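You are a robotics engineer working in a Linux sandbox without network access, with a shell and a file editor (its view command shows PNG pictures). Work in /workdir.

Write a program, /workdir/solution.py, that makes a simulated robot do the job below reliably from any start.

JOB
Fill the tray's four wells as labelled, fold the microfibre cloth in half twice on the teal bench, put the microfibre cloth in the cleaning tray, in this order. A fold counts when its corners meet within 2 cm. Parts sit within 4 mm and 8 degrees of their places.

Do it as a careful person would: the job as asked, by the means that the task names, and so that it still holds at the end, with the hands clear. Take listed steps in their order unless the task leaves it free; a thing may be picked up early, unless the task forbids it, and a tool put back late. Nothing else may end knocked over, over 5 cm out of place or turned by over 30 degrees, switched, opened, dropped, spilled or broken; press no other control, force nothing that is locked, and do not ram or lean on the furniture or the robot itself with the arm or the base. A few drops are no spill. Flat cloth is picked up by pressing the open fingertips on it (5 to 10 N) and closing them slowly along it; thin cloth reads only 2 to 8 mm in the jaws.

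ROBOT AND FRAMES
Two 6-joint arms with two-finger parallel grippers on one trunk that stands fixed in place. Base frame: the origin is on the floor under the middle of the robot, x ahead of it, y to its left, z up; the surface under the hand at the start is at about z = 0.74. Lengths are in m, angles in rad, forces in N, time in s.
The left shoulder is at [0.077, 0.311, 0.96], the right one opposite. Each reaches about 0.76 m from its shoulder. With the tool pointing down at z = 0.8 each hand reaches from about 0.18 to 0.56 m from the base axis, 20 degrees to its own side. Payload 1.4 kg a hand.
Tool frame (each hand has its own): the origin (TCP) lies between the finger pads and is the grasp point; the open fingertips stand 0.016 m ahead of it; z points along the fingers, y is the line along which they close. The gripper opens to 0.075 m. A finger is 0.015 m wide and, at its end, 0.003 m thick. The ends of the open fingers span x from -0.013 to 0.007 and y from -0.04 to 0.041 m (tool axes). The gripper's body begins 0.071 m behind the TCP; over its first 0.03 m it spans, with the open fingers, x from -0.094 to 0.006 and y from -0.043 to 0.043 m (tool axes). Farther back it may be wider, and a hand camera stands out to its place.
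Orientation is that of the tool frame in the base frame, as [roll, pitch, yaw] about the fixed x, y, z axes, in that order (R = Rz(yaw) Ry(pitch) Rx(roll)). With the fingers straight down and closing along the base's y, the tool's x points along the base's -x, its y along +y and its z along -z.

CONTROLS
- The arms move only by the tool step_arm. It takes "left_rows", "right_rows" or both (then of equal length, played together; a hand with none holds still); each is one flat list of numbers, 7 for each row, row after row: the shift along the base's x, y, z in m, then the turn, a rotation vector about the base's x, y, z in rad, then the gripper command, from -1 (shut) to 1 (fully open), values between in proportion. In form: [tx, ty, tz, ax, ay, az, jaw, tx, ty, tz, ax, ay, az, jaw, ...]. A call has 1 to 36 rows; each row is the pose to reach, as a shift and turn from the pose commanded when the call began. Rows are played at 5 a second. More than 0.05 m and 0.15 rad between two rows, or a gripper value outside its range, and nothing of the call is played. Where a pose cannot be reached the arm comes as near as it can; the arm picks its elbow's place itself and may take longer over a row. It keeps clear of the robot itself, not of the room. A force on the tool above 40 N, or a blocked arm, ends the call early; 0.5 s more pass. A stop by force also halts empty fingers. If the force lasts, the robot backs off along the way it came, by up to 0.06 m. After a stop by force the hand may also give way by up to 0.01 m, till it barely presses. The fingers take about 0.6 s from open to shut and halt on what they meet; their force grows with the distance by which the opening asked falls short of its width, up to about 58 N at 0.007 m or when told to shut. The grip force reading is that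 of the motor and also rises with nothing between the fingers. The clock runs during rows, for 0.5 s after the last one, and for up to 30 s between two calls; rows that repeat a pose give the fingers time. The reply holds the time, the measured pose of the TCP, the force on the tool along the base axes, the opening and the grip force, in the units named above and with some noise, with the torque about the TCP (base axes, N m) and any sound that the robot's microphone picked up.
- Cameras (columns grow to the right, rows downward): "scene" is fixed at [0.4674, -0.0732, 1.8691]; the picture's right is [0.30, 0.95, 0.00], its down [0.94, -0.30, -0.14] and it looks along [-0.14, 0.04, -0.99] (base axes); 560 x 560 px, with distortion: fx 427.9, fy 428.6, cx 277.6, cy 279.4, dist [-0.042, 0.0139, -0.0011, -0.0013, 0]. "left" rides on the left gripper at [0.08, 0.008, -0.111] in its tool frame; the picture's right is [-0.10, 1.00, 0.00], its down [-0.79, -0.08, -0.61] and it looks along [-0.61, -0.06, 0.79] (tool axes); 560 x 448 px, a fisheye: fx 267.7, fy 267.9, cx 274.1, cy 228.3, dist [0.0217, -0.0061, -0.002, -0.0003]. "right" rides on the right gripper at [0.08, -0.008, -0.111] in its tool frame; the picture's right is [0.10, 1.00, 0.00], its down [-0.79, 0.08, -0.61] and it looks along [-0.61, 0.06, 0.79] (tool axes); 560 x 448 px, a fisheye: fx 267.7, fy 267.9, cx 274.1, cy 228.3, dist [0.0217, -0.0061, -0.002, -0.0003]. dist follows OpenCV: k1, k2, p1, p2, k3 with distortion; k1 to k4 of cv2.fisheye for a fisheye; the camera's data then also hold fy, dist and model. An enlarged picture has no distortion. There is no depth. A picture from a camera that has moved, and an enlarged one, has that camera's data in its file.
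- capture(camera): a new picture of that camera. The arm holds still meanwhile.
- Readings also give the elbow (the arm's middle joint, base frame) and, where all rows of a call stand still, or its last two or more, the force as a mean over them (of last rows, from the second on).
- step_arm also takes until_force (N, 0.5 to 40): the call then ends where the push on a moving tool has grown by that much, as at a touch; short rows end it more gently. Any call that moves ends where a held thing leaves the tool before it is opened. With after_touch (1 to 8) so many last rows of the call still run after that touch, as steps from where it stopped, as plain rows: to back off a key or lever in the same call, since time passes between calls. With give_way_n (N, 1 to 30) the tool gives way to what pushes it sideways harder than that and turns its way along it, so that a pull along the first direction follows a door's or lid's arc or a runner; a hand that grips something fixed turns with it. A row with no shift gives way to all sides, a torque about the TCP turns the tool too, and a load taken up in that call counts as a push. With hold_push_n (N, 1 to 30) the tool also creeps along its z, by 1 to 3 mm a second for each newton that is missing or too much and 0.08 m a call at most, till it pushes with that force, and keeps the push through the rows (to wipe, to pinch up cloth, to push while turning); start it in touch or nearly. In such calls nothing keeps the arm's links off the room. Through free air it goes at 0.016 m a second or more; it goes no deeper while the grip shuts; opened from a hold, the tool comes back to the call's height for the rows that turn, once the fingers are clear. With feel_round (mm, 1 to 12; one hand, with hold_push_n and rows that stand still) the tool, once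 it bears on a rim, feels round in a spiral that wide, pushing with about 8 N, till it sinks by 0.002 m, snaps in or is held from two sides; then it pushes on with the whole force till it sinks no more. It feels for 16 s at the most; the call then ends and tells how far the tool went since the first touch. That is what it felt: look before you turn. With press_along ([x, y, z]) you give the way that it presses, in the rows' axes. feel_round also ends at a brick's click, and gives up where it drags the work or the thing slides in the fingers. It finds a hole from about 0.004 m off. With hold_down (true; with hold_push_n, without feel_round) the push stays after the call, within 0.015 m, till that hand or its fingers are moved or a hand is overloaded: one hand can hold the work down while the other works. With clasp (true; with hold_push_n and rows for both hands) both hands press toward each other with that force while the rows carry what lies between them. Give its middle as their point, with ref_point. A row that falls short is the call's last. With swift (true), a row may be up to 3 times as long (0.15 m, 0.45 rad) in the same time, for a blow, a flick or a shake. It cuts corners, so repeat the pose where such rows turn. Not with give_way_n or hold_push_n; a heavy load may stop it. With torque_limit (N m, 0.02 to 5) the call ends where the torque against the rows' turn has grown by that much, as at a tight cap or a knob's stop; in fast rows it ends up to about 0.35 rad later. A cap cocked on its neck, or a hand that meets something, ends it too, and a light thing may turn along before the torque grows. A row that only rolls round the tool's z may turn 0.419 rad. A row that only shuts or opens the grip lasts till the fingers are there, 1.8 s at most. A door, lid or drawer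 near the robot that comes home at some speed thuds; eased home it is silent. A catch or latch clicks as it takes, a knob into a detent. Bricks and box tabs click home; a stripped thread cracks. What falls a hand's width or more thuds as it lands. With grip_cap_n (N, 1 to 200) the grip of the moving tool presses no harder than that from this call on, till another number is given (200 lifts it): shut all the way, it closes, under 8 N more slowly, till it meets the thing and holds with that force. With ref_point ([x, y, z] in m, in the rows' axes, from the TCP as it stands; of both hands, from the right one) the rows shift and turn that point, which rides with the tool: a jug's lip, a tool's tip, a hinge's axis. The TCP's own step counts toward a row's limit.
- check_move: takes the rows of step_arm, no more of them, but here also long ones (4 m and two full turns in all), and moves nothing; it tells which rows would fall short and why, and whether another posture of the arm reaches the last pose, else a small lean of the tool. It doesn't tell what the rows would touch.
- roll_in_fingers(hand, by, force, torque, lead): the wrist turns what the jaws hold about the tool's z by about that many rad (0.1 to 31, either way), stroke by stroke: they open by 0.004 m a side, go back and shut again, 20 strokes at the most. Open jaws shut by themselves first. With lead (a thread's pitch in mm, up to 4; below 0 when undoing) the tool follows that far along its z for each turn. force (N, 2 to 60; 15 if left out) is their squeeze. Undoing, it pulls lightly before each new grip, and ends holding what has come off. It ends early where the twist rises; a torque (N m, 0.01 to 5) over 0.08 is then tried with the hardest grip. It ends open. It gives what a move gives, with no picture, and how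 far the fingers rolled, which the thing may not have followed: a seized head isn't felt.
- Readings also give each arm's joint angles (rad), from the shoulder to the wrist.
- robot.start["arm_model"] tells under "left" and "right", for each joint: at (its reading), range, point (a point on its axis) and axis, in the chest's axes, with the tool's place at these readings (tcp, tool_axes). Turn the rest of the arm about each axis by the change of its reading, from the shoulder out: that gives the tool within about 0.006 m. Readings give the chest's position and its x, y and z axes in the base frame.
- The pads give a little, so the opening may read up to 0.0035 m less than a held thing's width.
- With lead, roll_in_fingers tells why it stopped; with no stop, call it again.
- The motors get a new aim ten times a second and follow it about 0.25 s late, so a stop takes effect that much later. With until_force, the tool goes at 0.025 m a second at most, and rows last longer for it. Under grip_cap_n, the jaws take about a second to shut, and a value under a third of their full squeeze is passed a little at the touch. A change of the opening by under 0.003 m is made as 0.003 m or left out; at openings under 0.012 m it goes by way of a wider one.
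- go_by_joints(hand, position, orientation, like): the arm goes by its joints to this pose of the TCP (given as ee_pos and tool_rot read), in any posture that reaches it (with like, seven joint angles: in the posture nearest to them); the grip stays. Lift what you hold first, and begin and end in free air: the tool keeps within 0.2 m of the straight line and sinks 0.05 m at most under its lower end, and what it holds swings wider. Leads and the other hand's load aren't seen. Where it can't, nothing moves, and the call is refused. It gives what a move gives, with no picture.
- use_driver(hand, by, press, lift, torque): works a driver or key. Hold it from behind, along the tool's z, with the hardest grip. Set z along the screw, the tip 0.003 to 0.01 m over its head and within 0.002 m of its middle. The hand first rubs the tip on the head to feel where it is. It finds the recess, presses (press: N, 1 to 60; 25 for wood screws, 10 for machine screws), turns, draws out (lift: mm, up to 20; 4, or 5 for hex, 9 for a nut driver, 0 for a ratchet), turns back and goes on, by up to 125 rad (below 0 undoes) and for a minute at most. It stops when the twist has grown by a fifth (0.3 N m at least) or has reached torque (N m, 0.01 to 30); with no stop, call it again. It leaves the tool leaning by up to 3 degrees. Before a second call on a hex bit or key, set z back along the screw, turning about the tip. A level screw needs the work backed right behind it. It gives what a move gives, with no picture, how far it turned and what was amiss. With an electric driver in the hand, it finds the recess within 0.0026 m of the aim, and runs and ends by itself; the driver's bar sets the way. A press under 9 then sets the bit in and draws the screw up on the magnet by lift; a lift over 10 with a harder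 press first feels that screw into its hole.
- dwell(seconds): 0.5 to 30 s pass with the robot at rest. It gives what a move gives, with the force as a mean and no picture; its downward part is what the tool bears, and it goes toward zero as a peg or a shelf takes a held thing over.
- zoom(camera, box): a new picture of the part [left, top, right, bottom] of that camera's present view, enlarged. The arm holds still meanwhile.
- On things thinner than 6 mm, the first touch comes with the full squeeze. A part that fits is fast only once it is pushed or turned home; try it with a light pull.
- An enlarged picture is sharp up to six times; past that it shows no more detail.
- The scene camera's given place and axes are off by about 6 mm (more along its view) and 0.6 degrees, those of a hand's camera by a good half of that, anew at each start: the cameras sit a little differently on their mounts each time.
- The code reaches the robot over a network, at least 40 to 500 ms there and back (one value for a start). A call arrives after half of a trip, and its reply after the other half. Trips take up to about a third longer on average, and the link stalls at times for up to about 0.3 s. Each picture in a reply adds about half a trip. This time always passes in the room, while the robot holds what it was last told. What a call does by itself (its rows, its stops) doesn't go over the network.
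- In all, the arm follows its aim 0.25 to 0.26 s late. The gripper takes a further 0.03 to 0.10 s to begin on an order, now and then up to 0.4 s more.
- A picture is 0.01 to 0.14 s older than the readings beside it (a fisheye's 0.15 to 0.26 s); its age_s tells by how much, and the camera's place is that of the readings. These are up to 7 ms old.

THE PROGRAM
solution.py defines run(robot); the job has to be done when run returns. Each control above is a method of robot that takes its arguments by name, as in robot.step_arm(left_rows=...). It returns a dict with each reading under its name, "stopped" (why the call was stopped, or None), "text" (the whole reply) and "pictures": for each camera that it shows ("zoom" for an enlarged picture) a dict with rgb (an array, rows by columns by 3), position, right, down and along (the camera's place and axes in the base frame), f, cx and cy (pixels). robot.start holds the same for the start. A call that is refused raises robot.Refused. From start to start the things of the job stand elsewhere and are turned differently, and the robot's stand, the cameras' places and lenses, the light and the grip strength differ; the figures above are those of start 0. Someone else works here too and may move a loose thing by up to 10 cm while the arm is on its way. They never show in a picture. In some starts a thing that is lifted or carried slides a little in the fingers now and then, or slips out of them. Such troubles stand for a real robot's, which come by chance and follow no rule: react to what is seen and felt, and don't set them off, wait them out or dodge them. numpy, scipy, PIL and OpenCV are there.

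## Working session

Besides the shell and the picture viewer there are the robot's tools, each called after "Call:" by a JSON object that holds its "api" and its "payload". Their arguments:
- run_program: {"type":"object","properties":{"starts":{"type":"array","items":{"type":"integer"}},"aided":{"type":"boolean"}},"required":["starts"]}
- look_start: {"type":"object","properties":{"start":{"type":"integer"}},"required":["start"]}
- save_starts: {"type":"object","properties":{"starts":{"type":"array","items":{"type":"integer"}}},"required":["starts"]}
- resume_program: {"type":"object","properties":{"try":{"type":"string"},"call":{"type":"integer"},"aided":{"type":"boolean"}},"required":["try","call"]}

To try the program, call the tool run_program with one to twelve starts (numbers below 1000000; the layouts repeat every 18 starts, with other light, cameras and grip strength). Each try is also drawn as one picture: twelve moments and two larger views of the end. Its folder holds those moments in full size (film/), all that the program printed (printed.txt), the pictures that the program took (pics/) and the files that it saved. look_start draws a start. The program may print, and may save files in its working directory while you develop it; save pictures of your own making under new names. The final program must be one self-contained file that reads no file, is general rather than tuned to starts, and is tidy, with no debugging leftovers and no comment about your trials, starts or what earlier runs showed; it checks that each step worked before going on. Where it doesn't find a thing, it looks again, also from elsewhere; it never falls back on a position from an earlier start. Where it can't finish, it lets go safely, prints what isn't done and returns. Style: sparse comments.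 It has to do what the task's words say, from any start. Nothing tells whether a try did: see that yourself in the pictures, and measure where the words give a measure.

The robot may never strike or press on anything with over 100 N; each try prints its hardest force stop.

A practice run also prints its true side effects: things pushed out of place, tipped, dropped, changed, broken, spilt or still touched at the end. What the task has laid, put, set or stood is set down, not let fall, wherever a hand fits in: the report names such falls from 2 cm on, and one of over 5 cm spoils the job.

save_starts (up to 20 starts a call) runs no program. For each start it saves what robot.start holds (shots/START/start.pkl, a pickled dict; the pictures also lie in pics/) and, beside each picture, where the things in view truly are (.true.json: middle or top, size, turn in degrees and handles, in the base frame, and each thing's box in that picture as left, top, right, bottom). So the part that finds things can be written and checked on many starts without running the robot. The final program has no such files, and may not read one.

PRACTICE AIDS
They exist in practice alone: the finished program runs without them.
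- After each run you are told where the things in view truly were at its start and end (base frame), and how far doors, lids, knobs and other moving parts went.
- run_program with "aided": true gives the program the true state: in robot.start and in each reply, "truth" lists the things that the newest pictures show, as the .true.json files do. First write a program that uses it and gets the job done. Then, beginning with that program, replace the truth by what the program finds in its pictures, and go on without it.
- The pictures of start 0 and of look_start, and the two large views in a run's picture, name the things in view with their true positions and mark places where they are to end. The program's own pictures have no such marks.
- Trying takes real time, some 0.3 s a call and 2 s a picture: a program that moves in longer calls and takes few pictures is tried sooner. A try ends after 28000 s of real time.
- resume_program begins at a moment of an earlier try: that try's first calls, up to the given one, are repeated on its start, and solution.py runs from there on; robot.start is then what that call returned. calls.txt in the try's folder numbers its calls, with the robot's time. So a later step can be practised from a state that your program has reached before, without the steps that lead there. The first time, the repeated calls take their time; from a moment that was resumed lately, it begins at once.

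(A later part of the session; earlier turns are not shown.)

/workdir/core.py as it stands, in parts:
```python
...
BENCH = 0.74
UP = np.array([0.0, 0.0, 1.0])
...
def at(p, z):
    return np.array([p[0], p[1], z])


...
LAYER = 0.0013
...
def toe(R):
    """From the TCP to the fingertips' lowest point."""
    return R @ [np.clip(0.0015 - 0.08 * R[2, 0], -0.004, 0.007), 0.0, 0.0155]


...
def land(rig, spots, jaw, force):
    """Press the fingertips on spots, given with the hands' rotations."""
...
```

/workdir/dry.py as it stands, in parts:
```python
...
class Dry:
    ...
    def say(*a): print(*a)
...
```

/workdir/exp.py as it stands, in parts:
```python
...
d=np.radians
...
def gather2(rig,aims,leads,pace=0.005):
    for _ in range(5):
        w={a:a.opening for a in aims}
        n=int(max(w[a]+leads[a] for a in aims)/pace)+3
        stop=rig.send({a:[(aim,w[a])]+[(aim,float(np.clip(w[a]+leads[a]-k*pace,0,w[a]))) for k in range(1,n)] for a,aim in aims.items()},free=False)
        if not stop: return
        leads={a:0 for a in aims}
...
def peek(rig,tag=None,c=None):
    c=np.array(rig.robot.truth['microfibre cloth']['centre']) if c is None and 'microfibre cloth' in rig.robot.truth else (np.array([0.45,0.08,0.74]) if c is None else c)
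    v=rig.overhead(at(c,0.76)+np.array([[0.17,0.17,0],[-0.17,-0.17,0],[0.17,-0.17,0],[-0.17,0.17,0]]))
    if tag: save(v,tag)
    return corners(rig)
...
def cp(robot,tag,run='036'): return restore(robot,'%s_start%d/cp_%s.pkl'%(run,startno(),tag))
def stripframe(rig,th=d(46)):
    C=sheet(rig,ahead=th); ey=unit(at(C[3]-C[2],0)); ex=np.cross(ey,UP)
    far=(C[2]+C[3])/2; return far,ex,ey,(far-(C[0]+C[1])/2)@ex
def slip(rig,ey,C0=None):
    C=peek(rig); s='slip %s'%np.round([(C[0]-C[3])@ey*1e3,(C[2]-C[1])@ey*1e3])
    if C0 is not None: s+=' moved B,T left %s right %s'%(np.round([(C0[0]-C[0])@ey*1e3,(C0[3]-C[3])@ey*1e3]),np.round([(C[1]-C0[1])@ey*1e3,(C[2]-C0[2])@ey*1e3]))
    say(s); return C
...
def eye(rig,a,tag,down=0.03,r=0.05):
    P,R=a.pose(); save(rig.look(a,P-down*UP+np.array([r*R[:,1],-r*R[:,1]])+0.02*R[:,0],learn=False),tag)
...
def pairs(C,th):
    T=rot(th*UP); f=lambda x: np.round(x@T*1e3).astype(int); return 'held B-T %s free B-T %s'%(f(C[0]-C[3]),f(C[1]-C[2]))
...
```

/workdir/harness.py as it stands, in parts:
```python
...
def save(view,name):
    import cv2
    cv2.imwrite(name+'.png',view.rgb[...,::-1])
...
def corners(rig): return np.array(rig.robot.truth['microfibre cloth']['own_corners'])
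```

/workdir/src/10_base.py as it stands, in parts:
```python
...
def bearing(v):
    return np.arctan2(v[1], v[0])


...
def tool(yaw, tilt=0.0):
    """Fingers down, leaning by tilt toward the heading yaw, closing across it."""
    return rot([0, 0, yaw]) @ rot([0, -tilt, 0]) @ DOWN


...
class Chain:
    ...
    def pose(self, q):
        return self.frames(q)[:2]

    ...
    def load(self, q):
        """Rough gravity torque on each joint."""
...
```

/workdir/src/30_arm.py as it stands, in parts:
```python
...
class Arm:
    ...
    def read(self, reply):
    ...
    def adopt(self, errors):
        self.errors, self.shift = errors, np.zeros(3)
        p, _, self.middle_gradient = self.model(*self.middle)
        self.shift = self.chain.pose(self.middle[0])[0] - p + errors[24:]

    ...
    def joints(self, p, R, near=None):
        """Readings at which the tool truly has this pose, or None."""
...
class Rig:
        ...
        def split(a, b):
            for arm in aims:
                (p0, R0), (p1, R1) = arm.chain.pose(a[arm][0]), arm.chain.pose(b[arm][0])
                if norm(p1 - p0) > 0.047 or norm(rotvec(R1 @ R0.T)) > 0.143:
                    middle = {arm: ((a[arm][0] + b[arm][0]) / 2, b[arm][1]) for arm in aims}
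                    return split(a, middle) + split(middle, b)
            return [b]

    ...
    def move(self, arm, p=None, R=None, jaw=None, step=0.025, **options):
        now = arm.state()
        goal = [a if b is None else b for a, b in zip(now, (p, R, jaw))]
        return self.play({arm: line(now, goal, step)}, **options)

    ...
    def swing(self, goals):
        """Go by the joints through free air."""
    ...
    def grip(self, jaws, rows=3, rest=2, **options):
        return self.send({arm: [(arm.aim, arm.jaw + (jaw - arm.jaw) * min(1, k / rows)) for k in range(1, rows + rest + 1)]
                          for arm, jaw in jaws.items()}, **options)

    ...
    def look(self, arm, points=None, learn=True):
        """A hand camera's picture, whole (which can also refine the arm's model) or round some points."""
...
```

```bash
cd /workdir; cat src/60_sheet.py src/70_fold.py harness.py; cat sum.sh; cat solution.py
```

```text
# ---------------------------------------------------------------- seeing the cloth

def yellow(rgb):
    r, g, b = channels(rgb)
    return (b < 0.7 * g) & (g > 0.66 * r) & (g < 1.04 * r) & (r > 35)


def cloth_mask(view):
    mask = ndimage.binary_opening(yellow(view.rgb))
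    labels, count = ndimage.label(mask)
    if not count:
        return mask
    return ndimage.binary_fill_holes(labels == np.bincount(labels.ravel())[1:].argmax() + 1)


def outline(view, z=BENCH + 0.001):
    """The cloth's outline on the bench, counter-clockwise, or None."""
    mask = cloth_mask(view)
    if mask.sum() < 200:
        return None
    fine = cv2.resize(cv2.GaussianBlur(mask.astype(np.float32), (0, 0), 0.6), None, fx=2, fy=2) > 0.4
    contour = max(cv2.findContours(fine.astype(np.uint8), cv2.RETR_EXTERNAL, cv2.CHAIN_APPROX_NONE)[0], key=len)
    points = view.ground(contour[:, 0] / 2 - 0.25, z)
    return points if cv2.contourArea(points[:, :2].astype(np.float32), True) > 0 else points[::-1]


def sharp_corner(points, outward):
    """The outline's corner that sticks out farthest in a direction."""
    i = np.argmax(points @ outward)
    ring = np.roll(points, -i, 0)
    lines = []
    for side in (ring[:len(ring) // 2], ring[:len(ring) // 2:-1]):
        reach = np.maximum.accumulate(norm(side - ring[0]))
        near = side[(reach > 0.003) & (reach < 0.016), :2]
        if len(near) < 5:
            return ring[0]
        lines.append((near.mean(0), np.linalg.svd(near - near.mean(0), full_matrices=False)[2][0]))
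    (a, u), (b, v) = lines
    M = np.array([u, -v]).T
    if abs(np.linalg.det(M)) < 0.5:
        return ring[0]
    corner = at(a + u * np.linalg.solve(M, b - a)[0], ring[0, 2])
    return corner if norm(corner - ring[0]) < 0.005 else ring[0]


def quad(points, ahead=0.0):
    """Corners near left, near right, far right and far left, as seen along the heading ahead."""
    turn = np.radians(cv2.minAreaRect(points[:, :2].astype(np.float32) * 1000)[2])
    turn = ahead + wrap(4 * (turn - ahead)) / 4
    return np.array([sharp_corner(points, heading(turn + k * np.pi / 4)) for k in (3, 5, 7, 1)])


# ---------------------------------------------------------------- handling the cloth

LAYER = 0.0013


def left_of(ahead):
    return heading(ahead + np.pi / 2)


def toe(R):
    """From the TCP to the fingertips' lowest point."""
    return R @ [np.clip(0.0015 - 0.08 * R[2, 0], -0.004, 0.007), 0.0, 0.0155]


def bear_down(rig, poses, force, rest=2):
    """Bring hands down onto poses and push there; returns the aims that do so."""
    aims = {}
    for arm, (p, R) in poses.items():
        steps = arm.aims(line(arm.state(), (p, R, arm.jaw), 0.006))
        (last, jaw), push = steps[-1], arm.strain(-force * UP)
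        aims[arm] = steps + [(last + push * min(1, k / 3), jaw) for k in range(1, 4 + rest)]
    rig.send(aims, free=False)
    return {arm: steps[-1][0] for arm, steps in aims.items()}


def land(rig, spots, jaw, force):
    """Press the fingertips on spots, given with the hands' rotations."""
    poses = {arm: (spot - toe(R), R) for arm, (spot, R) in spots.items()}
    rig.play({arm: route([arm.state(), (p + 0.03 * UP, R, jaw)]) + line((p + 0.03 * UP, R, jaw), (p + 0.007 * UP, R, jaw), 0.008)
              for arm, (p, R) in poses.items()})
    rig.settle({arm: (p + 0.006 * UP, R) for arm, (p, R) in poses.items()}, 0.0015, 2)
    return bear_down(rig, poses, force)


def gather(rig, aims, rows=10):
    """Close the fingers slowly while they push; a stop drops the push, so it is put back."""
    for _ in range(4):
        stop = rig.send({arm: [(aim, arm.opening)] + [(aim, arm.opening * max(0, 1 - k / rows)) for k in range(1, rows + 4)]
                         for arm, aim in aims.items()}, free=False)
        if not stop:
            return
        rows = 4


class Grip:
    """Hands on one edge of the cloth, moved as one."""

    def __init__(self, rig, arms, ahead):
        self.rig = rig
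        poses = {arm: arm.pose() for arm in arms}
        middle = np.mean([p + toe(R) for p, R in poses.values()], axis=0)
        back = rot(-ahead * UP)
        self.seats = {arm: (back @ (p - middle), back @ R) for arm, (p, R) in poses.items()}
        self.station = np.r_[middle, ahead, 0.0]

    def poses(self, station):
        """A station is the fingertips' middle, the cloth's heading and the fingers' lean along it."""
        turn = rot(station[3] * UP) @ rot([0, -station[4], 0])
        return {arm: (station[:3] + turn @ p, turn @ R) for arm, (p, R) in self.seats.items()}

    def reaches(self, station):
        return all(arm.joints(p + 0.006 * unit(p - arm.shoulder), R) is not None
                   for arm, (p, R) in self.poses(station).items())

    def carry(self, stations, step=0.02, rest=1):
        """Go through stations, leaning more where the reach needs it."""
        rows = [self.station]
        for goal in stations:
            change = goal - rows[-1]
            count = int(max(norm(change[:3]) / step, np.abs(change[3:]).max() / 0.07)) + 1
            rows += list(rows[-1] + change * np.arange(1, count + 1)[:, None] / count)
        rows = np.array(rows[1:])
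        for row in rows:
            while not self.reaches(row) and row[4] < 1.1:
                row[4] += 0.05
        apart = np.abs(np.arange(len(rows))[:, None] - np.arange(len(rows)))
        rows[:, 4] = (rows[:, 4] - 0.07 * apart).max(1)
        stop = self.rig.play({arm: [(*self.poses(row)[arm], arm.jaw) for row in rows] for arm in self.seats}, rest)
        self.station = rows[-1]
        return stop
import pickle, numpy as np, time, traceback, os, glob
np.set_printoptions(precision=4,suppress=True,linewidth=200)
def say(*a):
    with open('dev.txt','a') as f: print(*a,file=f)
class Spy:
    def __init__(s,r): s.r=r; s.start=r.start; s.Refused=r.Refused; s.n=0; s.truth={}; s.t=0; s.keep(r.start)
    def keep(s,x):
        for t in x.get('truth',[]) or []: s.truth[t['name']]=t
        s.t=x.get('t',s.t)
    def __getattr__(s,name):
        if name.startswith('__'): raise AttributeError(name)
        f=getattr(s.r,name)
        def g(**k):
            x=f(**k); s.n+=1; s.keep(x); s.last=x
            extra=[l for l in x['text'].split('\n') if not l.startswith(('t:','left_','right_','chest','left joints','right joints','taken','every row')) and 'times;' not in l]
            if extra: say(f'   [{s.n} {name} t={s.t}]',extra)
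            return x
        return g
def checkpoint(obj,rig,tag):
    r=rig.robot; rig.robot=None
    pickle.dump(obj,open(f'cp_{tag}.pkl','wb')); rig.robot=r
    say('CHECKPOINT',tag,'call',r.n,'t',r.t)
def restore(robot,path):
    obj=pickle.load(open('/workdir/runs/'+path,'rb')); rig=getattr(obj,'rig',obj); rig.robot=Spy(robot)
    return obj
def save(view,name):
    import cv2
    cv2.imwrite(name+'.png',view.rgb[...,::-1])
def st(arm,tag=''):
    from core import yaw_tilt
    p,R=arm.pose()
    say(f'{tag} {arm.name[0]} p',p,'yt',np.round(np.degrees(yaw_tilt(R)),1),'roll %.1f'%np.degrees(R[2,1]),'F',arm.force,'open %.1f g %.1f'%(arm.opening*1e3,arm.grip),'lag',np.round((arm.aim-arm.q)*1e3))
def corners(rig): return np.array(rig.robot.truth['microfibre cloth']['own_corners'])
#!/bin/bash
for r in $(ls -d /workdir/runs/* | tail -$1); do echo "== $(basename $r)"; grep -E "${2:-FOLD1|slip|^hang|^laid|^END|step_arm|OutOfReach:|Trouble:|Error}" $r/dev.txt | cut -c1-${W:-150}; done
import sys; sys.path.insert(0,'/workdir')
from exp2 import *
@guarded
def run(robot):
    finish2(firm(cp(robot,"f1"),forces=(29,9)))
```

```bash
cd /workdir; cat exp2.py; wc -l exp.py
```

```text
from exp import *
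def packet(rig,toward,c=None,tag=None):
    if c is None: c=outline(rig.overhead()).mean(0)
    v=rig.overhead(c+np.array([[0.13,0.13,0],[-0.13,-0.13,0],[0.13,-0.13,0],[-0.13,0.13,0]]))
    if tag: save(v,tag)
    P=outline(v,BENCH+0.004)
    turn=np.radians(cv2.minAreaRect(P[:,:2].astype(np.float32)*1000)[2])+np.pi/4
    turn=toward+wrap(4*(turn-toward))/4; u=heading(turn); w=left_of(turn)
    far=(P@u).max(); band=P[P@u>far-0.022]; lat=((band@w).min()+(band@w).max())/2
    return at(far*u+lat*w,BENCH),u,np.ptp(band@w)
def take(rig,a,K,u,D,w=0.074,force=5,tilt=0,tag='k'):
    R=tool(bearing(u),d(tilt)); spot=at(K-D*u,BENCH)
    rig.swing({a:(at(spot,0.83),R,w)})
    aims=land(rig,{a:(spot,R)},w,force); Z=lambda t: save(rig.look(a,at(spot,0.75)+np.array([0.05*R[:,1],-0.05*R[:,1]]),learn=False),tag+t)
    C=corners(rig); tp=a.pose()[0]+toe(a.pose()[1]); say('  depth',np.round((C-tp)@u*1e3),'lat',np.round((C-tp)@np.cross(UP,u)*1e3)); Z('0')
    gather2(rig,aims,{a:0}); rig.grip({a:0},1,2,free=False); Z('1'); say('pinched',rel3(peek(rig),u),'open %.1f'%(a.opening*1e3))
def relay(rig,a,K,yaw,tilt=25,floor=BENCH,tag='r',keys=((-0.225,0.215),(-0.165,0.18),(0,0.006))):
    p,R=a.pose(); y0=yaw_tilt(R)[0]; u0=heading(y0); u=heading(yaw); K=at(K,floor)
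    S=lambda s,h,t=tilt: (*(K+s*u+h*UP),yaw,d(t))
    rig.play({a:keys_path(a,[(*(p-0.04*u0+0.08*UP),y0,d(15)),(*at(p-0.12*u0,BENCH+0.245),y0,d(25)),S(keys[0][0],0.255)],0.02)},rest=3); say('hang',rel3(peek(rig,tag+'u'),u))
    rig.play({a:keys_path(a,[S(*k) for k in keys])}); say('laid',rel3(peek(rig,tag+'l'),u))
    rig.grip({a:0.04},5,1); P=a.pose()[0]; rig.move(a,P+0.07*UP); rig.park(a); C=peek(rig,tag+'e'); say('END',rel3(C,u),'K off',np.round((C.mean(0)-K)@rot(yaw*UP)*1e3)[:2])
def square(rig,D,K2=(0.36,-0.02)):
    K,u,wd=packet(rig,d(45),tag='b'); say('D',D,'before',rel3(corners(rig),u),'width %.0f'%(wd*1e3))
    take(rig,rig.left,K,u,D); relay(rig,rig.left,K2,d(-45)); checkpoint(rig,rig,'s1')
def pat(rig,a,K,u,depths,force=4,tilt=20,across=False,w=0.0):
    R=tool(bearing(u),d(tilt))
    rig.swing({a:(at(K-depths[0]*u,0.83),R,w)})
    for D in depths:
        spot=at(K-D*u,BENCH+4*LAYER)
        rig.move(a,spot-toe(R)+0.035*UP,R,w); rig.settle({a:(spot-toe(R)+0.03*UP,R)},0.0015,1)
        bear_down(rig,{a:(spot-toe(R),R)},force,3); say('  pressed',D,rel3(peek(rig),u))
        rig.move(a,spot-toe(R)+0.04*UP,R,step=0.01); say('  after',rel3(peek(rig),u)); save(rig.look(a,at(K,0.75)+np.array([0.05*R[:,1],-0.05*R[:,1]]),learn=False),'p%d'%(D*1e3))
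def pat_test(rig):
    K,u,wd=packet(rig,d(-45),tag='b'); say('before',rel3(corners(rig),u))
    pat(rig,rig.left,K,u,[0.03,0.018,0.008])
    rig.robot.dwell(seconds=10); rig.park(rig.left); say('END',rel3(peek(rig,'e'),u))
def scoop_pair(rig,w=0.05,gap=0.007,share=0.5,force=7,th=d(46),inset=0.02,wr=0.06,lean=0.0):
    L,Rr=rig.arms; far,ex,ey,width=stripframe(rig,th); ah=bearing(ex)-np.pi/2; say('PARAM',w,share,force,'strip',pairs(corners(rig),ah),'width %.0f'%(width*1e3))
    R=rot(np.cross(ex,UP)*(-2*LAYER/w))@tool(ah,d(10)); spot=at(far+(gap-w/2)*ex,BENCH+LAYER)
    rig.swing({L:(at(spot,0.82),R,w)}); aim=land(rig,{L:(spot,R)},w,force)[L]; P=L.pose()[0]
    Z=lambda t: save(rig.look(L,at(spot,0.75)+np.array([0.05*R[:,1],-0.05*R[:,1]]),learn=False),'z'+t)
    Z('0'); dq=L.joints(P-ex*share*w/2,R,L.q)-L.joints(P,R,L.q)
    for _ in range(4):
        if not rig.send({L:[(aim+(dq+np.sign(dq)*FRICTION*(share>0))*(1-j/w),j) for j in list(np.linspace(L.opening,0,int(L.opening/0.005)+2))+[0,0]]},free=False): break
    Z('1'); st(L,'shut'); say('scooped',pairs(peek(rig,'g0'),ah))
    rig.move(L,L.pose()[0]+0.006*UP)
    C=corners(rig); near=outline(rig.overhead(far+np.array([[0.2,0.2,0],[-0.2,-0.2,0]]))); edge=np.percentile((near-far)@ex,3)
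    G={Rr:(at(far+(edge+inset)*ex,BENCH+2*LAYER),tool(bearing(ex),d(46)))}
    rig.swing({Rr:(at(G[Rr][0],0.83)-0.04*ex,G[Rr][1],wr)})
    aims=land(rig,G,wr,8); gather2(rig,aims,{Rr:0}); rig.grip({Rr:0},1,2,free=False); st(Rr,'shut'); say('both',pairs(peek(rig,'g'),ah),'sep %.0f'%(norm(L.pose()[0]-Rr.pose()[0])*1e3))
    pair=Grip(rig,[L,Rr],ah); checkpoint(pair,rig,'g2'); return pair
def finish2(pair):
    rig=pair.rig
    m=pair.station; pair.carry([np.r_[m[:3]+0.15*UP,m[3],0]],0.015); say('hang',rel2(peek(rig,'u'),m[3]))
    path_lay(pair,np.array([0.355,0.09,0]),0,[(0.195,0.135,0.1),(0.15,0.112,0.28),(0,0.012,0.7)]); say('laid',rel2(peek(rig,'l'),0))
    let_go(rig,pair,0.03); rig.park(*rig.arms); say('END',rel2(peek(rig,'e'),0)); checkpoint(rig,rig,'f2')
def by_O(rig,D=0.022,O2=(0.33,-0.02)):
    O,u,wd=packet(rig,d(-135),tag='b'); a=rig.right; say('before',rel3(corners(rig),-u))
    R=tool(bearing(-u)); spot=at(O-D*u,BENCH); rig.swing({a:(at(spot,0.83),R,0.074)})
    aims=land(rig,{a:(spot,R)},0.074,5); gather2(rig,aims,{a:0}); rig.grip({a:0},1,2,free=False); st(a,'shut'); say('pinched',rel3(peek(rig,'k'),-u))
    p=a.pose()[0]; y=bearing(-u); O2=at(O2,BENCH); S=lambda s,h,t: (*(O2-s*u+h*UP),y,d(t))
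    rig.play({a:keys_path(a,[(*(p-0.03*u+0.08*UP),y,d(15)),S(0.15,0.245,38)],0.02)},rest=3); say('hang',rel3(peek(rig,'u'),-u))
    rig.play({a:keys_path(a,[S(0.2,0.215,38),S(0.16,0.175,30),S(0,0.006,0)])}); say('laid',rel3(peek(rig,'l'),-u))
    rig.grip({a:0.04},5,1); rig.move(a,a.pose()[0]+0.07*UP); rig.park(a); say('END',rel3(peek(rig,'e'),-u))
def staged_take(rig,a,D,stages,w=0.074,force=5,tilt=0,toward=45):
    K,u,wd=packet(rig,d(toward),tag='b'); say('D',D,'before',rel3(corners(rig),u))
    R=tool(bearing(u),d(tilt)); spot=at(K-D*u,BENCH)
    rig.swing({a:(at(spot,0.83),R,w)})
    aim=land(rig,{a:(spot,R)},w,force)[a]; Z=lambda t: save(rig.look(a,at(spot,0.75)+np.array([0.03*R[:,1],-0.03*R[:,1]]),learn=False),'k'+t)
    C=corners(rig); tp=a.pose()[0]+toe(a.pose()[1]); say('  depth',np.round((C-tp)@u*1e3),'lat',np.round((C-tp)@np.cross(UP,u)*1e3))
    for o in stages:
        for _ in range(3):
            if not rig.send({a:[(aim,j) for j in np.linspace(min(a.jaw,a.opening),o/1e3,int(abs(a.opening-o/1e3)/0.005)+2)]+[(aim,o/1e3)]*3},free=False): break
        Z(str(o)); say('  at',o,'open %.1f g %.1f'%(a.opening*1e3,a.grip),rel3(peek(rig),u))
    return K,u
def away(pair,end=(0.47,0.09),roll=-0.3):
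    rig=pair.rig; m=pair.station; pair.carry([np.r_[m[:3]+0.15*UP,m[3],0]],0.015)
    path_lay(pair,np.r_[end,0],0,[(-0.195,0.135,0.0),(-0.15,0.112,-0.1),(0,0.012,roll)]); say('laid',rel2(peek(rig,'l'),0),'roll',pair.station[4])
    rig.grip({a:0.036 for a in rig.arms},5,1); rig.play({a:route([a.state(),(a.pose()[0]+[0.012,0,0.02],a.pose()[1],0.036),(a.pose()[0]+[0.0,0,0.08],a.pose()[1],0.036)],step=0.012) for a in rig.arms})
    rig.park(*rig.arms); say('END',rel2(peek(rig,'e'),0)); checkpoint(rig,rig,'f2')
def take_in(rig,a,K,u,D,w=0.074,force=5,tilt=0,tag='k'):
    R=tool(bearing(-u),d(tilt)); spot=at(K-D*u,BENCH)
    rig.swing({a:(at(spot,0.83),R,w)})
    aims=land(rig,{a:(spot,R)},w,force); Z=lambda t: save(rig.look(a,at(spot,0.75)+np.array([0.045*R[:,1],-0.045*R[:,1]]),learn=False),tag+t)
    C=corners(rig); tp=a.pose()[0]+toe(a.pose()[1]); say('  depth',np.round((C-tp)@u*1e3),'lat',np.round((C-tp)@np.cross(UP,u)*1e3)); Z('0')
    gather2(rig,aims,{a:0}); rig.grip({a:0},1,2,free=False); Z('1'); say('pinched',rel3(peek(rig),u),'open %.1f'%(a.opening*1e3))
def relay_in(rig,a,K,yaw,tilts=(30,20,0),floor=BENCH,tag='r',keys=((-0.225,0.215),(-0.165,0.18),(0,0.006))):
    p,R=a.pose(); y0=yaw_tilt(R)[0]; u0=-heading(y0); u=-heading(yaw); K=at(K,floor)
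    S=lambda s,h,t: (*(K+s*u+h*UP),yaw,d(t))
    rig.play({a:keys_path(a,[(*(p-0.03*u0+0.06*UP),y0,d(8))],0.02)}); eye(rig,a,tag+'i',0.02)
    rig.play({a:keys_path(a,[(*at(p-0.12*u0,BENCH+0.245),y0,d(25)),S(keys[0][0],0.255,tilts[0])],0.02)},rest=3); say('hang',rel3(peek(rig,tag+'u'),u))
    rig.play({a:keys_path(a,[S(*k,t) for k,t in zip(keys,tilts)])}); say('laid',rel3(peek(rig,tag+'l'),u))
    rig.grip({a:0.04},5,1); P=a.pose()[0]; rig.move(a,P+0.05*UP); eye(rig,a,tag+'t',0.05); rig.park(a); C=peek(rig,tag+'e'); say('END',rel3(C,u),'K off',np.round((C.mean(0)-K)@rot(bearing(u)*UP)*1e3)[:2])
def square_in(rig,D,K2=(0.30,-0.02)):
    K,u,wd=packet(rig,d(135),tag='b'); say('D',D,'before',rel3(corners(rig),u),'width %.0f'%(wd*1e3))
    take_in(rig,rig.left,K,u,D); relay_in(rig,rig.left,K2,d(45)); checkpoint(rig,rig,'s1')
def firm(rig,forces=(22,9),rows=1,insets=(0.014,0.022),tilts=(8,44),w=0.074,th=d(46)):
    L,Rr=rig.arms; far,ex,ey,width=stripframe(rig,th); ah=bearing(ex)-np.pi/2; say('PARAM',forces,rows,insets,w,'strip',pairs(corners(rig),ah))
    spots=[at(far-insets[0]*ex,BENCH+2*LAYER),at(far-(width-insets[1])*ex,BENCH+2*LAYER)]
    G={a:(p,tool(ah-a.side*np.pi/2,d(t))) for a,p,t in zip(rig.arms,spots,tilts)}
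    rig.swing({a:(at(g[0],0.83)-0.03*(a.side<0)*ex,g[1],w) for a,g in G.items()})
    aims=land(rig,G,w,8); aims={a:aims[a]+a.strain(-(f-8)*UP) for a,f in zip(rig.arms,forces)}
    rig.send({a:[(q,w)]*3 for a,q in aims.items()},free=False); C0=peek(rig)
    off=lambda: [np.round((a.pose()[0]+toe(a.pose()[1])-G[a][0])@ey*1e3,1) for a in G]
    o0=off(); Z=lambda t: save(rig.look(L,at(far,0.745)+np.array([0.05*ey,-0.05*ey]),learn=False),'z'+t); Z('0')
    for _ in range(3):
        if not rig.send({a:[(q,j) for j in np.linspace(a.opening,0,rows+1)[1:]]+[(q,0)]*3 for a,q in aims.items()},free=False): break
    say('off',*o0,'->',*off(),'open',*[np.round(a.opening*1e3,1) for a in G]); slip(rig,ey,C0); Z('1')
    pair=Grip(rig,list(G),ah); checkpoint(pair,rig,'g2'); return pair
def finish2(pair):
    rig=pair.rig
    m=pair.station; pair.carry([np.r_[m[:3]+0.15*UP,m[3],0]],0.015)
    path_lay(pair,np.array([0.365,0.09,0]),0,[(0.195,0.135,0.1),(0.15,0.112,0.28),(0,0.012,0.8)])
    let_go(rig,pair,0.036); rig.park(*rig.arms); C=peek(rig,'e'); say('END',rel3(C,heading(d(45)))); checkpoint(rig,rig,'f2')
506 exp.py
```

```bash
cd /workdir; python - <<'E'
import ast
src=open('exp.py').read(); t=ast.parse(src); L=src.split('\n')
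want={'guarded','sheet','frame','predrag','gather2','pair_pinch','first','path_lay','let_go','stripframe','slip','peek','rel2','rel3','pairs','eye','cp','keys_path','tipto','turn_lay','d'}
print('\n'.join(L[:6]))
for n in t.body:
    if isinstance(n,ast.FunctionDef) and n.name in want: print('\n'.join(L[n.lineno-1:n.end_lineno]))
E
```

```text
import sys; sys.path.insert(0,'/workdir')
from core import *
from harness import *
def zoom_tips(rig,a,tag,r=0.05):
    P,R=a.pose(); save(rig.look(a,P+np.array([[r,r,0.016],[-r,-r,0.016]])@R.T),tag)
def low(R): return TIP*-R[2,2]+0.005*abs(R[2,0])
def sheet(rig,c=None,ahead=0):
    if c is None: c=outline(rig.overhead()).mean(0)
    v=rig.overhead(c+np.array([[0.2,0.2,0],[-0.2,-0.2,0],[0.2,-0.2,0],[-0.2,0.2,0]]))
    return quad(outline(v),ahead)
def guarded(f):
    def run(robot):
        try: f(robot)
        except Exception: say(traceback.format_exc()[-700:])
    return run
def let_go(rig,pair,w=0.016):
    arms=list(pair.seats)
    rig.play({a:line(a.state(),(a.pose()[0]+w/2*abs(a.pose()[1][2,1])*UP,a.pose()[1],w),rows=4) for a in arms},rest=2)
    back=-heading(pair.station[3])
    rig.play({a:route([a.state(),(a.pose()[0]-0.03*a.pose()[1][:,2]+0.02*back,a.pose()[1],w),(a.pose()[0]-0.03*a.pose()[1][:,2]+0.03*back+0.08*UP,a.pose()[1],w)],step=0.012) for a in arms})
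def frame(C):
    ey=unit(C[0]-C[1]+C[3]-C[2]); ey=unit(at(ey,0)); return C.mean(0),np.cross(ey,UP),ey
def predrag(rig,C,goal,yaw=0.0,force=5):
    c,ex,ey=frame(C); L,Rr=rig.arms
    turn=wrap(yaw-bearing(ex))
    T=lambda p,s: at(c+(at(goal,c[2])-c)*s+rot(turn*s*UP)@(p-c),p[2])
    depth=0.03
    while min(T(C[k]+depth*ex,s)[0] for k in (0,1) for s in (0,1))<0.29: depth+=0.01
    spots={L:at(C[0]+depth*ex-0.03*ey,BENCH+LAYER),Rr:at(C[1]+depth*ex+0.03*ey,BENCH+LAYER)}
    G={a:(p,tool(0,0.12)) for a,p in spots.items()}
    rig.swing({a:(at(g[0],0.86),g[1],0.0) for a,g in G.items()})
    land(rig,G,0.0,force)
    n=int(max(norm(T(p,1)-p) for p in spots.values())/0.008)+2
    aims={}
    for a,p in spots.items():
        P,R=a.pose(); push=a.strain(-force*UP)
        path=a.aims([(P+T(p,s)-p,R,0.0) for s in np.arange(1,n+1)/n])
        aims[a]=[(q+push,j) for q,j in path+path[-1:]*2]
    rig.send(aims,free=False)
    for a in spots: st(a,'dragged')
    rig.rise(*rig.arms,height=0.86)
def pair_pinch(rig,spots,ahead,tilts,w,force,rows,tag):
    G={a:(p,tool(ahead-a.side*np.pi/2,t)) for a,p,t in zip(rig.arms,spots,tilts)}
    apart={a:(at(g[0],0.84)+0.03*a.side*left_of(ahead),g[1],w) for a,g in G.items()}
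    rig.swing(apart)
    aims=land(rig,G,w,force)
    for a in G: st(a,'press'); say('   off',np.round((a.pose()[0]+toe(a.pose()[1])-G[a][0])@rot(ahead*UP)*1e3,1))
    report(rig,tag+'p')
    gather(rig,aims,rows); rig.grip({a:0 for a in G},1,2,free=False)
    for a in G: st(a,'shut'); save(rig.look(a),tag+'g'+a.name[0])
    report(rig,tag+'g')
    return Grip(rig,list(G),ahead)
def turn_lay(rig,pair,centre,th,tag,roll=0.8,hang=0.13):
    m=pair.station; u=heading(th)
    pair.carry([np.r_[m[:3]+0.15*UP,m[3],0]],0.015); report(rig,tag+'u')
    lay(rig,pair,centre-0.058*u,th,hang,roll=roll,run=0.15); report(rig,tag+'l')
    for a in pair.seats: st(a,'laid')
    let_go(rig,pair); rig.park(*pair.seats); return report(rig,tag+'e')
def gather2(rig,aims,leads,pace=0.005):
    for _ in range(5):
        w={a:a.opening for a in aims}
        n=int(max(w[a]+leads[a] for a in aims)/pace)+3
        stop=rig.send({a:[(aim,w[a])]+[(aim,float(np.clip(w[a]+leads[a]-k*pace,0,w[a]))) for k in range(1,n)] for a,aim in aims.items()},free=False)
        if not stop: return
        leads={a:0 for a in aims}
def pair_pinch(rig,spots,ahead,tilts,w,forces,leads,tag):
    G={a:(p,tool(ahead-a.side*np.pi/2,t)) for a,p,t in zip(rig.arms,spots,tilts)}
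    apart={a:(at(g[0],0.84)+0.03*a.side*left_of(ahead),g[1],w) for a,g in G.items()}
    rig.swing(apart)
    aims=land(rig,G,w,min(forces))
    aims={a:aims[a]+a.strain(-(f-min(forces))*UP) for a,f in zip(rig.arms,forces)}
    if forces[0]!=forces[1]: rig.send({a:[(q,w)]*3 for a,q in aims.items()},free=False)
    for a in G: st(a,'press'); say('   off',np.round((a.pose()[0]+toe(a.pose()[1])-G[a][0])@rot(ahead*UP)*1e3,1))
    report(rig,tag+'p')
    gather2(rig,aims,dict(zip(rig.arms,leads))); rig.grip({a:0 for a in G},1,2,free=False)
    for a in G: st(a,'shut'); save(rig.look(a,learn=False),tag+'g'+a.name[0])
    report(rig,tag+'g')
    return Grip(rig,list(G),ahead)
def turn_lay(rig,pair,centre,th,tag,roll=0.75,hang=0.148,drag=0.025):
    m=pair.station; u=heading(th); end=centre-0.058*u
    pair.carry([np.r_[m[:3]+0.15*UP,m[3],0]],0.015); report(rig,tag+'u')
    A=np.linspace(0,np.pi/2,13); arc=[np.r_[at(end,BENCH+max(0.012,hang*np.cos(a)))+u*(hang*(1-np.sin(a))+drag*(1-a/A[-1])),th,min(roll,a)] for a in A]
    pair.carry([arc[0]+[0,0,0.005,0,0]]); report(rig,tag+'v')
    pair.carry(arc,0.012); report(rig,tag+'l')
    for a in pair.seats: st(a,'laid')
    let_go(rig,pair); rig.park(*pair.seats); return report(rig,tag+'e')
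def peek(rig,tag=None,c=None):
    c=np.array(rig.robot.truth['microfibre cloth']['centre']) if c is None and 'microfibre cloth' in rig.robot.truth else (np.array([0.45,0.08,0.74]) if c is None else c)
    v=rig.overhead(at(c,0.76)+np.array([[0.17,0.17,0],[-0.17,-0.17,0],[0.17,-0.17,0],[-0.17,0.17,0]]))
    if tag: save(v,tag)
    return corners(rig)
def rel2(C,th):
    D=np.round((C-C.mean(0))@rot(th*UP)*1e3).astype(int)
    return 'max %2d along %s across %s up %s'%(gaps(C).max(),D[:,0],D[:,1],np.round((C[:,2]-BENCH)*1e3).astype(int))
def path_lay(pair,end,th,keys,step=0.012):
    u=heading(th); S=lambda s,h,r: np.r_[at(end,BENCH+h)+s*u,th,r]
    pair.carry([S(keys[0][0],0.155,0.1)])
    pair.carry([S(*k) for k in keys],step)
def turn_lay(rig,pair,centre,th,tag,roll=0.8,hang=0.13):
    m=pair.station; u=heading(th)
    pair.carry([np.r_[m[:3]+0.15*UP,m[3],0]],0.015)
    path_lay(pair,centre-0.058*u,th,[(0.16,0.135,0.1),(0.1,0.1,0.35),(0,0.012,0.8)])
    let_go(rig,pair,0.03); rig.park(*pair.seats); return peek(rig,tag+'e')
def first(robot):
    rig=Rig(Spy(robot)); rig.calibrate(); rig.park(*rig.arms)
    C=sheet(rig); foldA(rig,C,0.022,(0,0.015),np.array([0.47,0.09,0]),d(46)); checkpoint(rig,rig,'f1')
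    return rig
def cp(robot,tag,run='036'): return restore(robot,'%s_start%d/cp_%s.pkl'%(run,startno(),tag))
def stripframe(rig,th=d(46)):
    C=sheet(rig,ahead=th); ey=unit(at(C[3]-C[2],0)); ex=np.cross(ey,UP)
    far=(C[2]+C[3])/2; return far,ex,ey,(far-(C[0]+C[1])/2)@ex
def slip(rig,ey,C0=None):
    C=peek(rig); s='slip %s'%np.round([(C[0]-C[3])@ey*1e3,(C[2]-C[1])@ey*1e3])
    if C0 is not None: s+=' moved B,T left %s right %s'%(np.round([(C0[0]-C[0])@ey*1e3,(C0[3]-C[3])@ey*1e3]),np.round([(C[1]-C0[1])@ey*1e3,(C[2]-C0[2])@ey*1e3]))
    say(s); return C
def eye(rig,a,tag,down=0.03,r=0.05):
    P,R=a.pose(); save(rig.look(a,P-down*UP+np.array([r*R[:,1],-r*R[:,1]])+0.02*R[:,0],learn=False),tag)
def first(robot,offset=0.0,site=(0.46,0.11),th=d(46)):
    rig=Rig(Spy(robot)); rig.calibrate(); rig.park(*rig.arms)
    C=sheet(rig); c,ex,ey=frame(C); inset=0.022
    pair=pair_pinch(rig,[at((C[0]+C[3])/2-inset*ey+offset/2*ex,BENCH+LAYER),at((C[1]+C[2])/2+inset*ey+offset/2*ex,BENCH+LAYER)],bearing(ex),d([8,8]),0.074,(8,8),(0,0.015),'f')
    checkpoint(pair,rig,'g1')
    C=turn_lay(rig,pair,np.r_[site,0],th,'f'); T=rot(th*UP)
    say('FOLD1 near-far L',np.round((C[0]-C[3])@T*1e3),'R',np.round((C[1]-C[2])@T*1e3)); checkpoint(rig,rig,'f1')
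    return rig
def rel3(C,u):
    v=np.cross(UP,u); D=C-C.mean(0); f=lambda x: np.round(x*1e3).astype(int)
    return 'max %2d diag %s lat %s up %s'%(gaps(C).max(),f(D@u),f(D@v),f(C[:,2]-BENCH))
def tipto(a,p,yaw,tilt,roll=0):
    R=tool(yaw,tilt)@rot([roll,0,0]); return p-R@[0.002,0,0.013],R,a.jaw
def keys_path(a,keys,step=0.012):
    P=[a.state()]+[tipto(a,np.array(k[:3],float),*k[3:]) for k in keys]; return route(P,step=step,turn=0.07)
def pairs(C,th):
    T=rot(th*UP); f=lambda x: np.round(x@T*1e3).astype(int); return 'held B-T %s free B-T %s'%(f(C[0]-C[3]),f(C[1]-C[2]))
```

```bash
cd /workdir; python - <<'E'
import json,glob,numpy as np
for s in range(18):
    T={t['name']:t for t in json.load(open(glob.glob(f'shots/{s}/pics/*scene.true.json')[0]))['things']}
    f=lambda n: tuple(int(round(v*1e3)) for v in T[n].get('centre',T[n].get('middle',T[n].get('top')))[:2]) if n in T else None
    print(s,*[f(n) for n in ('tray','microfibre cloth','air blower','screen cleaner','dust brush','swab tube')])
print(json.dumps(T)[:3000])
E
cat dry.py
```

```text
0 (413, -365) (491, -45) (460, 302) (413, 219) (685, 184) (502, 137)
1 (413, -265) (521, 56) (397, 367) (509, 387) (598, 407) (481, 241)
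2 (313, -315) (389, 1) (344, 215) (293, 291) (243, 389) (242, 263)
3 (463, -315) (541, -17) (483, 302) (521, 185) (583, 190) (464, 189)
4 (313, -215) (447, 114) (396, 413) (246, 412) (322, 306) (263, 275)
5 (413, -265) (510, 41) (613, 305) (427, 417) (452, 228) (479, 302)
6 (463, -315) (552, 0) (380, 306) (459, 304) (710, 327) (420, 187)
7 (413, -265) (516, 47) (564, 321) (615, 390) (346, 227) (361, 297)
8 (313, -215) (428, 105) (382, 440) (410, 370) (308, 456) (241, 297)
9 (413, -265) (496, 52) (417, 229) (470, 336) (492, 400) (318, 214)
10 (313, -265) (441, 57) (205, 399) (426, 351) (328, 337) (248, 232)
11 (313, -215) (398, 103) (444, 444) (265, 491) (248, 429) (235, 329)
12 (463, -315) (565, 3) (650, 352) (367, 382) (416, 292) (402, 221)
13 (413, -265) (448, 62) (428, 336) (496, 273) (635, 372) (427, 242)
14 (413, -365) (489, -41) (584, 350) (354, 275) (619, 184) (491, 250)
15 (413, -365) (502, -39) (669, 266) (451, 274) (303, 259) (464, 150)
16 (413, -265) (442, 31) (402, 338) (625, 379) (343, 364) (423, 247)
17 (413, -265) (494, 62) (561, 263) (400, 379) (323, 400) (275, 219)
{"air blower": {"name": "air blower", "centre": [0.561, 0.263, 0.792], "size": [0.044, 0.044, 0.104], "yaw": 15.0, "tilt": 0, "foot_top_z": [0.74, 0.844], "box": [424, 328, 451, 355]}, "screen cleaner": {"name": "screen cleaner", "centre": [0.4, 0.379, 0.794], "size": [0.035, 0.035, 0.108], "yaw": -144.0, "tilt": 0, "foot_top_z": [0.74, 0.848], "box": [438, 233, 464, 267]}, "dust brush": {"name": "dust brush", "centre": [0.323, 0.4, 0.781], "size": [0.029, 0.029, 0.083], "yaw": 180.0, "tilt": 0, "foot_top_z": [0.74, 0.823], "box": [435, 204, 453, 233]}, "swab tube": {"name": "swab tube", "centre": [0.275, 0.219, 0.779], "size": [0.019, 0.019, 0.078], "yaw": -91.0, "tilt": 0, "foot_top_z": [0.74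, 0.818], "box": [351, 219, 362, 242]}, "microfibre cloth": {"name": "microfibre cloth", "centre": [0.494, 0.062, 0.742], "corners": [[0.652, 0.213, 0.741], [0.336, 0.22, 0.741], [0.333, -0.093, 0.741], [0.652, -0.092, 0.741]], "top_z": 0.753, "own_corners": [[0.336, 0.22, 0.741], [0.333, -0.093, 0.741], [0.652, -0.092, 0.741], [0.652, 0.213, 0.741]], "lies_open": 0.98, "box": [234, 261, 435, 455]}, "teal bench": {"name": "teal bench", "top": [0.598, -0.275, 0.74], "size": [1.5, 0.68], "yaw": -90.0}, "tray": {"name": "tray", "top": [0.413, -0.265, 0.744], "size": [0.199, 0.199], "yaw": -90.0}, "cleaning tray": {"name": "cleaning tray", "centre": [0.45, -0.265, 0.754], "size": [0.205, 0.278, 0.028], "yaw": -90.0, "tilt": 0, "foot_top_z": [0.74, 0.768], "box": [105, 314, 250, 482]}}
import sys,os,pickle,glob,json,numpy as np,importlib
sys.path.insert(0,'/workdir')
import core
from core import *
from PIL import Image
def load_pic(f):
    j=json.load(open(f[:-4]+'.json')); j['rgb']=np.array(Image.open(f).convert('RGB')); return j
class Dry:
    class Refused(Exception): pass
    def __init__(s,rig,run,call):
        s.rig=rig; s.start={}; s.t=0; s.q={a.name:a.q.copy() for a in rig.arms}; s.c={a.name:a.aim.copy() for a in rig.arms}; s.j={a.name:a.jaw for a in rig.arms}
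        s.pic=None; s.run=run
    def reply(s):
        r=dict(t=s.t,text='t: 0',stopped=None,pictures={},truth=s.truth)
        for a in s.rig.arms:
            p,R=a.chain.pose(s.q[a.name]); n=a.name
            r[n+'_ee_pos']=p; r[n+'_tool_rot']=Rotation.from_matrix(R).as_euler('xyz'); r[n+'_joint angles']=np.insert(s.q[n],2,0)
            r[n+'_opening']=max(s.j[n],0.004); r[n+'_grasp_force']=0; r[n+'_ft_force']=[0,0,0]
        return r
    def step_arm(s,**k):
        for a in s.rig.arms:
            rows=k.get(a.name+'_rows')
            if rows is None: continue
            p0,R0=a.chain.pose(s.c[a.name])
            for row in np.reshape(rows,(-1,7)):
                q,miss=a.chain.solve(p0+row[:3],rot(row[3:6])@R0,s.c[a.name]); s.c[a.name]=q; s.j[a.name]=(row[6]+1)/2*OPEN
                s.q[a.name]=np.clip(s.q[a.name],q-a.droop-FRICTION,q-a.droop+FRICTION)
                P,Q=a.model(s.q[a.name],a.terms())[:2]
                if (P+toe(Q))[2]<BENCH: s.q[a.name]=a.joints(P+UP*(BENCH-(P+toe(Q))[2]),Q,s.q[a.name]) if a.joints(P+UP*(BENCH-(P+toe(Q))[2]),Q,s.q[a.name]) is not None else s.q[a.name]
        s.t+=len(rows if rows is not None else k.get('left_rows'))/35+0.5
        return s.reply()
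    def capture(s,camera):
        r=s.reply(); r['pictures']={camera:s.pic}; return r
    def zoom(s,camera,box):
        r=s.reply(); r['pictures']={'zoom':s.pic}; return r
if __name__=='__main__':
    run,tag=sys.argv[1:3]
    os.makedirs('/workdir/tmp/dry_'+run.split('_')[1],exist_ok=True); os.chdir('/workdir/tmp/dry_'+run.split('_')[1])
    import harness,exp,exp2,solution
    def say(*a): print(*a)
    def restore(robot,path):
        obj=pickle.load(open('/workdir/runs/%s/cp_%s.pkl'%(run,tag),'rb')); rig=getattr(obj,'rig',obj)
        dry=Dry(rig,run,0); dry.pic=load_pic(sorted(glob.glob('/workdir/runs/%s/pics/*zoom*.png'%run))[int(sys.argv[3])])
        dry.truth=[dict(name='microfibre cloth',centre=[0.45,0.1,0.74],own_corners=np.tile([0.33,0.08,0.741],(4,1)),top_z=0)]
        rig.robot=harness.Spy(dry); rig.robot.keep(dry.reply()); return obj
    for m in (harness,exp,exp2,solution): m.say=say; m.restore=restore; m.checkpoint=lambda *a:None
    solution.run(None)
```

```bash
cd /workdir; cat > tmp/reach1.py <<'E'
import sys; sys.path.insert(0,'/workdir')
from exp2 import *
import pickle
rig=pickle.load(open('runs/036_start154/cp_f1.pkl','rb')); L,Rr=rig.arms
for a in rig.arms: a.adopt(ERROR_MEAN)
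for th in (46,55,30,0):
  for tl in (-38,-28):
    print('heading',th,'tilt',tl)
    for y in (0.22,0.18,0.14,0.10,0.06):
        print('  y',y,''.join(('#' if L.joints(at((x,y),BENCH)-toe(tool(d(th),d(tl))),tool(d(th),d(tl))) is not None else '.')+('#' if L.joints(at((x,y),BENCH+0.15)-toe(tool(d(th),d(tl))),tool(d(th),d(tl))) is not None else '.')+' ' for x in np.arange(0.38,0.55,0.02)))
print('x',np.arange(0.38,0.55,0.02))
for y in (0.16,0.2):
 for (x,h,r) in [(0.56,0.135,0.1),(0.56,0.135,0.3),(0.56,0.135,0.5),(0.515,0.112,0.28),(0.365,0.012,0.8),(0.365,0.012,0.5)]:
  R=rot([0,-r,0])@tool(d(90),d(-38)); print(y,x,h,r,L.joints(np.array([x,y,BENCH+h])-toe(R),R))
E
python tmp/reach1.py
```

```text
heading 46 tilt -38
  y 0.22 #. #. #. #. .. .. .. .. .. 
  y 0.18 #. #. #. #. .. .. .. .. .. 
  y 0.14 ## #. #. #. .. .. .. .. .. 
  y 0.1 ## #. #. #. .. .. .. .. .. 
  y 0.06 ## #. #. #. .. .. .. .. .. 
heading 46 tilt -28
  y 0.22 ## ## #. #. #. #. .. .. .. 
  y 0.18 ## ## #. #. #. #. .. .. .. 
  y 0.14 ## ## ## #. #. #. .. .. .. 
  y 0.1 ## ## ## #. #. .. .. .. .. 
  y 0.06 ## ## ## #. #. .. .. .. .. 
heading 55 tilt -38
  y 0.22 ## #. #. #. #. .. .. .. .. 
  y 0.18 ## ## #. #. #. .. .. .. .. 
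  y 0.14 ## ## ## #. #. #. .. .. .. 
  y 0.1 ## ## ## #. #. #. .. .. .. 
  y 0.06 ## ## ## #. #. .. .. .. .. 
heading 55 tilt -28
  y 0.22 ## ## ## #. #. #. #. .. .. 
  y 0.18 ## ## ## ## #. #. #. .. .. 
  y 0.14 ## ## ## ## #. #. #. .. .. 
  y 0.1 ## ## ## ## #. #. #. .. .. 
  y 0.06 ## ## ## ## #. #. .. .. .. 
heading 30 tilt -38
  y 0.22 #. #. .. .. .. .. .. .. .. 
  y 0.18 #. #. .. .. .. .. .. .. .. 
  y 0.14 #. #. .. .. .. .. .. .. .. 
  y 0.1 #. #. .. .. .. .. .. .. .. 
  y 0.06 #. .. .. .. .. .. .. .. .. 
heading 30 tilt -28
  y 0.22 #. #. #. #. .. .. .. .. .. 
  y 0.18 #. #. #. #. .. .. .. .. .. 
  y 0.14 #. #. #. #. .. .. .. .. .. 
  y 0.1 #. #. #. #. .. .. .. .. .. 
  y 0.06 #. #. #. .. .. .. .. .. .. 
heading 0 tilt -38
  y 0.22 .. .. .. .. .. .. .. .. .. 
  y 0.18 .. .. .. .. .. .. .. .. .. 
  y 0.14 .. .. .. .. .. .. .. .. .. 
  y 0.1 .. .. .. .. .. .. .. .. .. 
  y 0.06 .. .. .. .. .. .. .. .. .. 
heading 0 tilt -28
  y 0.22 #. #. .. .. .. .. .. .. .. 
  y 0.18 #. #. .. .. .. .. .. .. .. 
  y 0.14 #. .. .. .. .. .. .. .. .. 
  y 0.1 #. .. .. .. .. .. .. .. .. 
  y 0.06 .. .. .. .. .. .. .. .. .. 
x [0.38 0.4  0.42 0.44 0.46 0.48 0.5  0.52 0.54]
0.16 0.56 0.135 0.1 [-0.0071  0.9394  1.0636  1.0392  0.9037  1.5619]
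0.16 0.56 0.135 0.3 [-0.0075  0.7837  1.3801  0.6769  0.9023  1.5618]
0.16 0.56 0.135 0.5 [-0.0078  0.6804  1.6288  0.3299  0.901   1.5621]
0.16 0.515 0.112 0.28 [-0.0082  0.6746  1.6713  0.5164  0.9022  1.5608]
0.16 0.365 0.012 0.8 [-0.0157  0.8555  2.735  -1.2478  0.8941  1.5568]
0.16 0.365 0.012 0.5 [-0.014   0.6451  2.6002 -0.5993  0.8981  1.5552]
0.2 0.56 0.135 0.1 [-0.0889  0.974   0.9976  1.1356  0.8985  1.4581]
0.2 0.56 0.135 0.3 [-0.0933  0.8088  1.3296  0.7696  0.88    1.4555]
0.2 0.56 0.135 0.5 [-0.0978  0.6986  1.587   0.4203  0.8607  1.4579]
0.2 0.515 0.112 0.28 [-0.1026  0.6971  1.6256  0.6141  0.8799  1.4431]
0.2 0.365 0.012 0.8 [-0.1953  0.8079  2.7047 -1.0475  0.7733  1.3766]
0.2 0.365 0.012 0.5 [-0.1735  0.6357  2.5532 -0.4183  0.8312  1.3649]
```

```bash
cd /workdir; cat >> exp2.py <<'E'
def flip_test(rig,tilt=-36,inset=0.012,s=0.095,force=8,flip=True,w=0.074,th=d(46)):
    L=rig.left; far,ex,ey,width=stripframe(rig,th); ah=bearing(ex)-np.pi/2; say('PARAM',tilt,inset,force,'strip',pairs(corners(rig),ah))
    R=tool(bearing(ex),d(tilt)) if flip else tool(bearing(-ex),d(tilt))
    while L.joints(at(far-inset*ex+s*ey,BENCH+0.035)-toe(R),R) is None and s<0.12: s+=0.005
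    spot=at(far-inset*ex+s*ey,BENCH+2*LAYER); say('s',s)
    rig.swing({L:(at(spot,0.83)-0.05*ex,R,w)})
    aims=land(rig,{L:(spot,R)},w,force); C0=peek(rig)
    Z=lambda t: save(rig.look(L,spot+np.array([0.05*ey,-0.05*ey]),learn=False),'z'+t); Z('0')
    gather2(rig,aims,{L:0}); rig.grip({L:0},1,2,free=False); say('open',L.opening); slip(rig,ey,C0); Z('1')
    rig.move(L,L.pose()[0]+0.05*UP-0.03*ex,step=0.012); slip(rig,ey,C0); say('up',corners(rig)[:,2]-BENCH); eye(rig,L,'z2',0.01)
E
cat > solution.py <<'E'
import sys; sys.path.insert(0,'/workdir')
from exp2 import *
@guarded
def run(robot):
    flip_test(cp(robot,"f1"))
E
python dry.py 036_start154 f1 -1 2>&1 | tail -8
```

```text
PARAM -36 0.012 8 strip held B-T [0 0 0] free B-T [0 0 0]
s 0.095
open 0.004
slip [0. 0.] moved B,T left [0. 0.] right [0. 0.]
slip [0. 0.] moved B,T left [0. 0.] right [0. 0.]
up [0.001 0.001 0.001 0.001]
```

Call:
{"api": "resume_program", "payload": {"try": "036_start154", "call": 55, "aided": true}}

```text
start 154: the program ran to its end; ended at 127 s after 16 calls; force stops 0; side effects: ct cloth is still touched; picture: runs/083_start154/film.png
truly, at the start (base frame, m): air blower middle [0.205, 0.399, 0.792], turned -126.0 degrees; screen cleaner middle [0.426, 0.351, 0.794], turned -79.0 degrees; dust brush middle [0.328, 0.337, 0.781], turned 8.0 degrees; swab tube middle [0.248, 0.232, 0.779], turned -112.0 degrees; microfibre cloth middle [0.441, 0.057, 0.742], its own corners [[0.249, 0.17, 0.741], [0.324, -0.133, 0.741], [0.633, -0.053, 0.741], [0.557, 0.242, 0.741]], 99% lying open; teal bench top [0.498, -0.275, 0.74], turned -90.0 degrees; tray top [0.313, -0.265, 0.744], turned -90.0 degrees; cleaning tray middle [0.35, -0.265, 0.754], turned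 -90.0 degrees
truly, at the end (base frame, m): air blower middle [0.205, 0.399, 0.792], turned -126.0 degrees; screen cleaner middle [0.426, 0.351, 0.794], turned -79.0 degrees; dust brush middle [0.328, 0.337, 0.781], turned 8.0 degrees; swab tube middle [0.248, 0.232, 0.779], turned -112.0 degrees; microfibre cloth middle [0.452, 0.099, 0.753], its own corners [[0.434, 0.188, 0.745], [0.615, 0.076, 0.741], [0.616, 0.077, 0.743], [0.421, 0.203, 0.764]], 40% lying open; teal bench top [0.498, -0.275, 0.74], turned -90.0 degrees; tray top [0.313, -0.265, 0.744], turned -90.0 degrees; bridge bar middle [0.214, -0.665, 0.745], turned -90.0 degrees; white phone middle [0.283, -0.54, 0.745], turned -90.0 degrees; thumb nut middle [0.27, -0.665, 0.747], turned 0.0 degrees; thumb nut middle [0.328, -0.665, 0.747], turned 0.0 degrees; pressure plate middle [0.283, -0.79, 0.748], turned -90.0 degrees; green pad middle [0.423, -0.5, 0.744], turned 0.0 degrees
```

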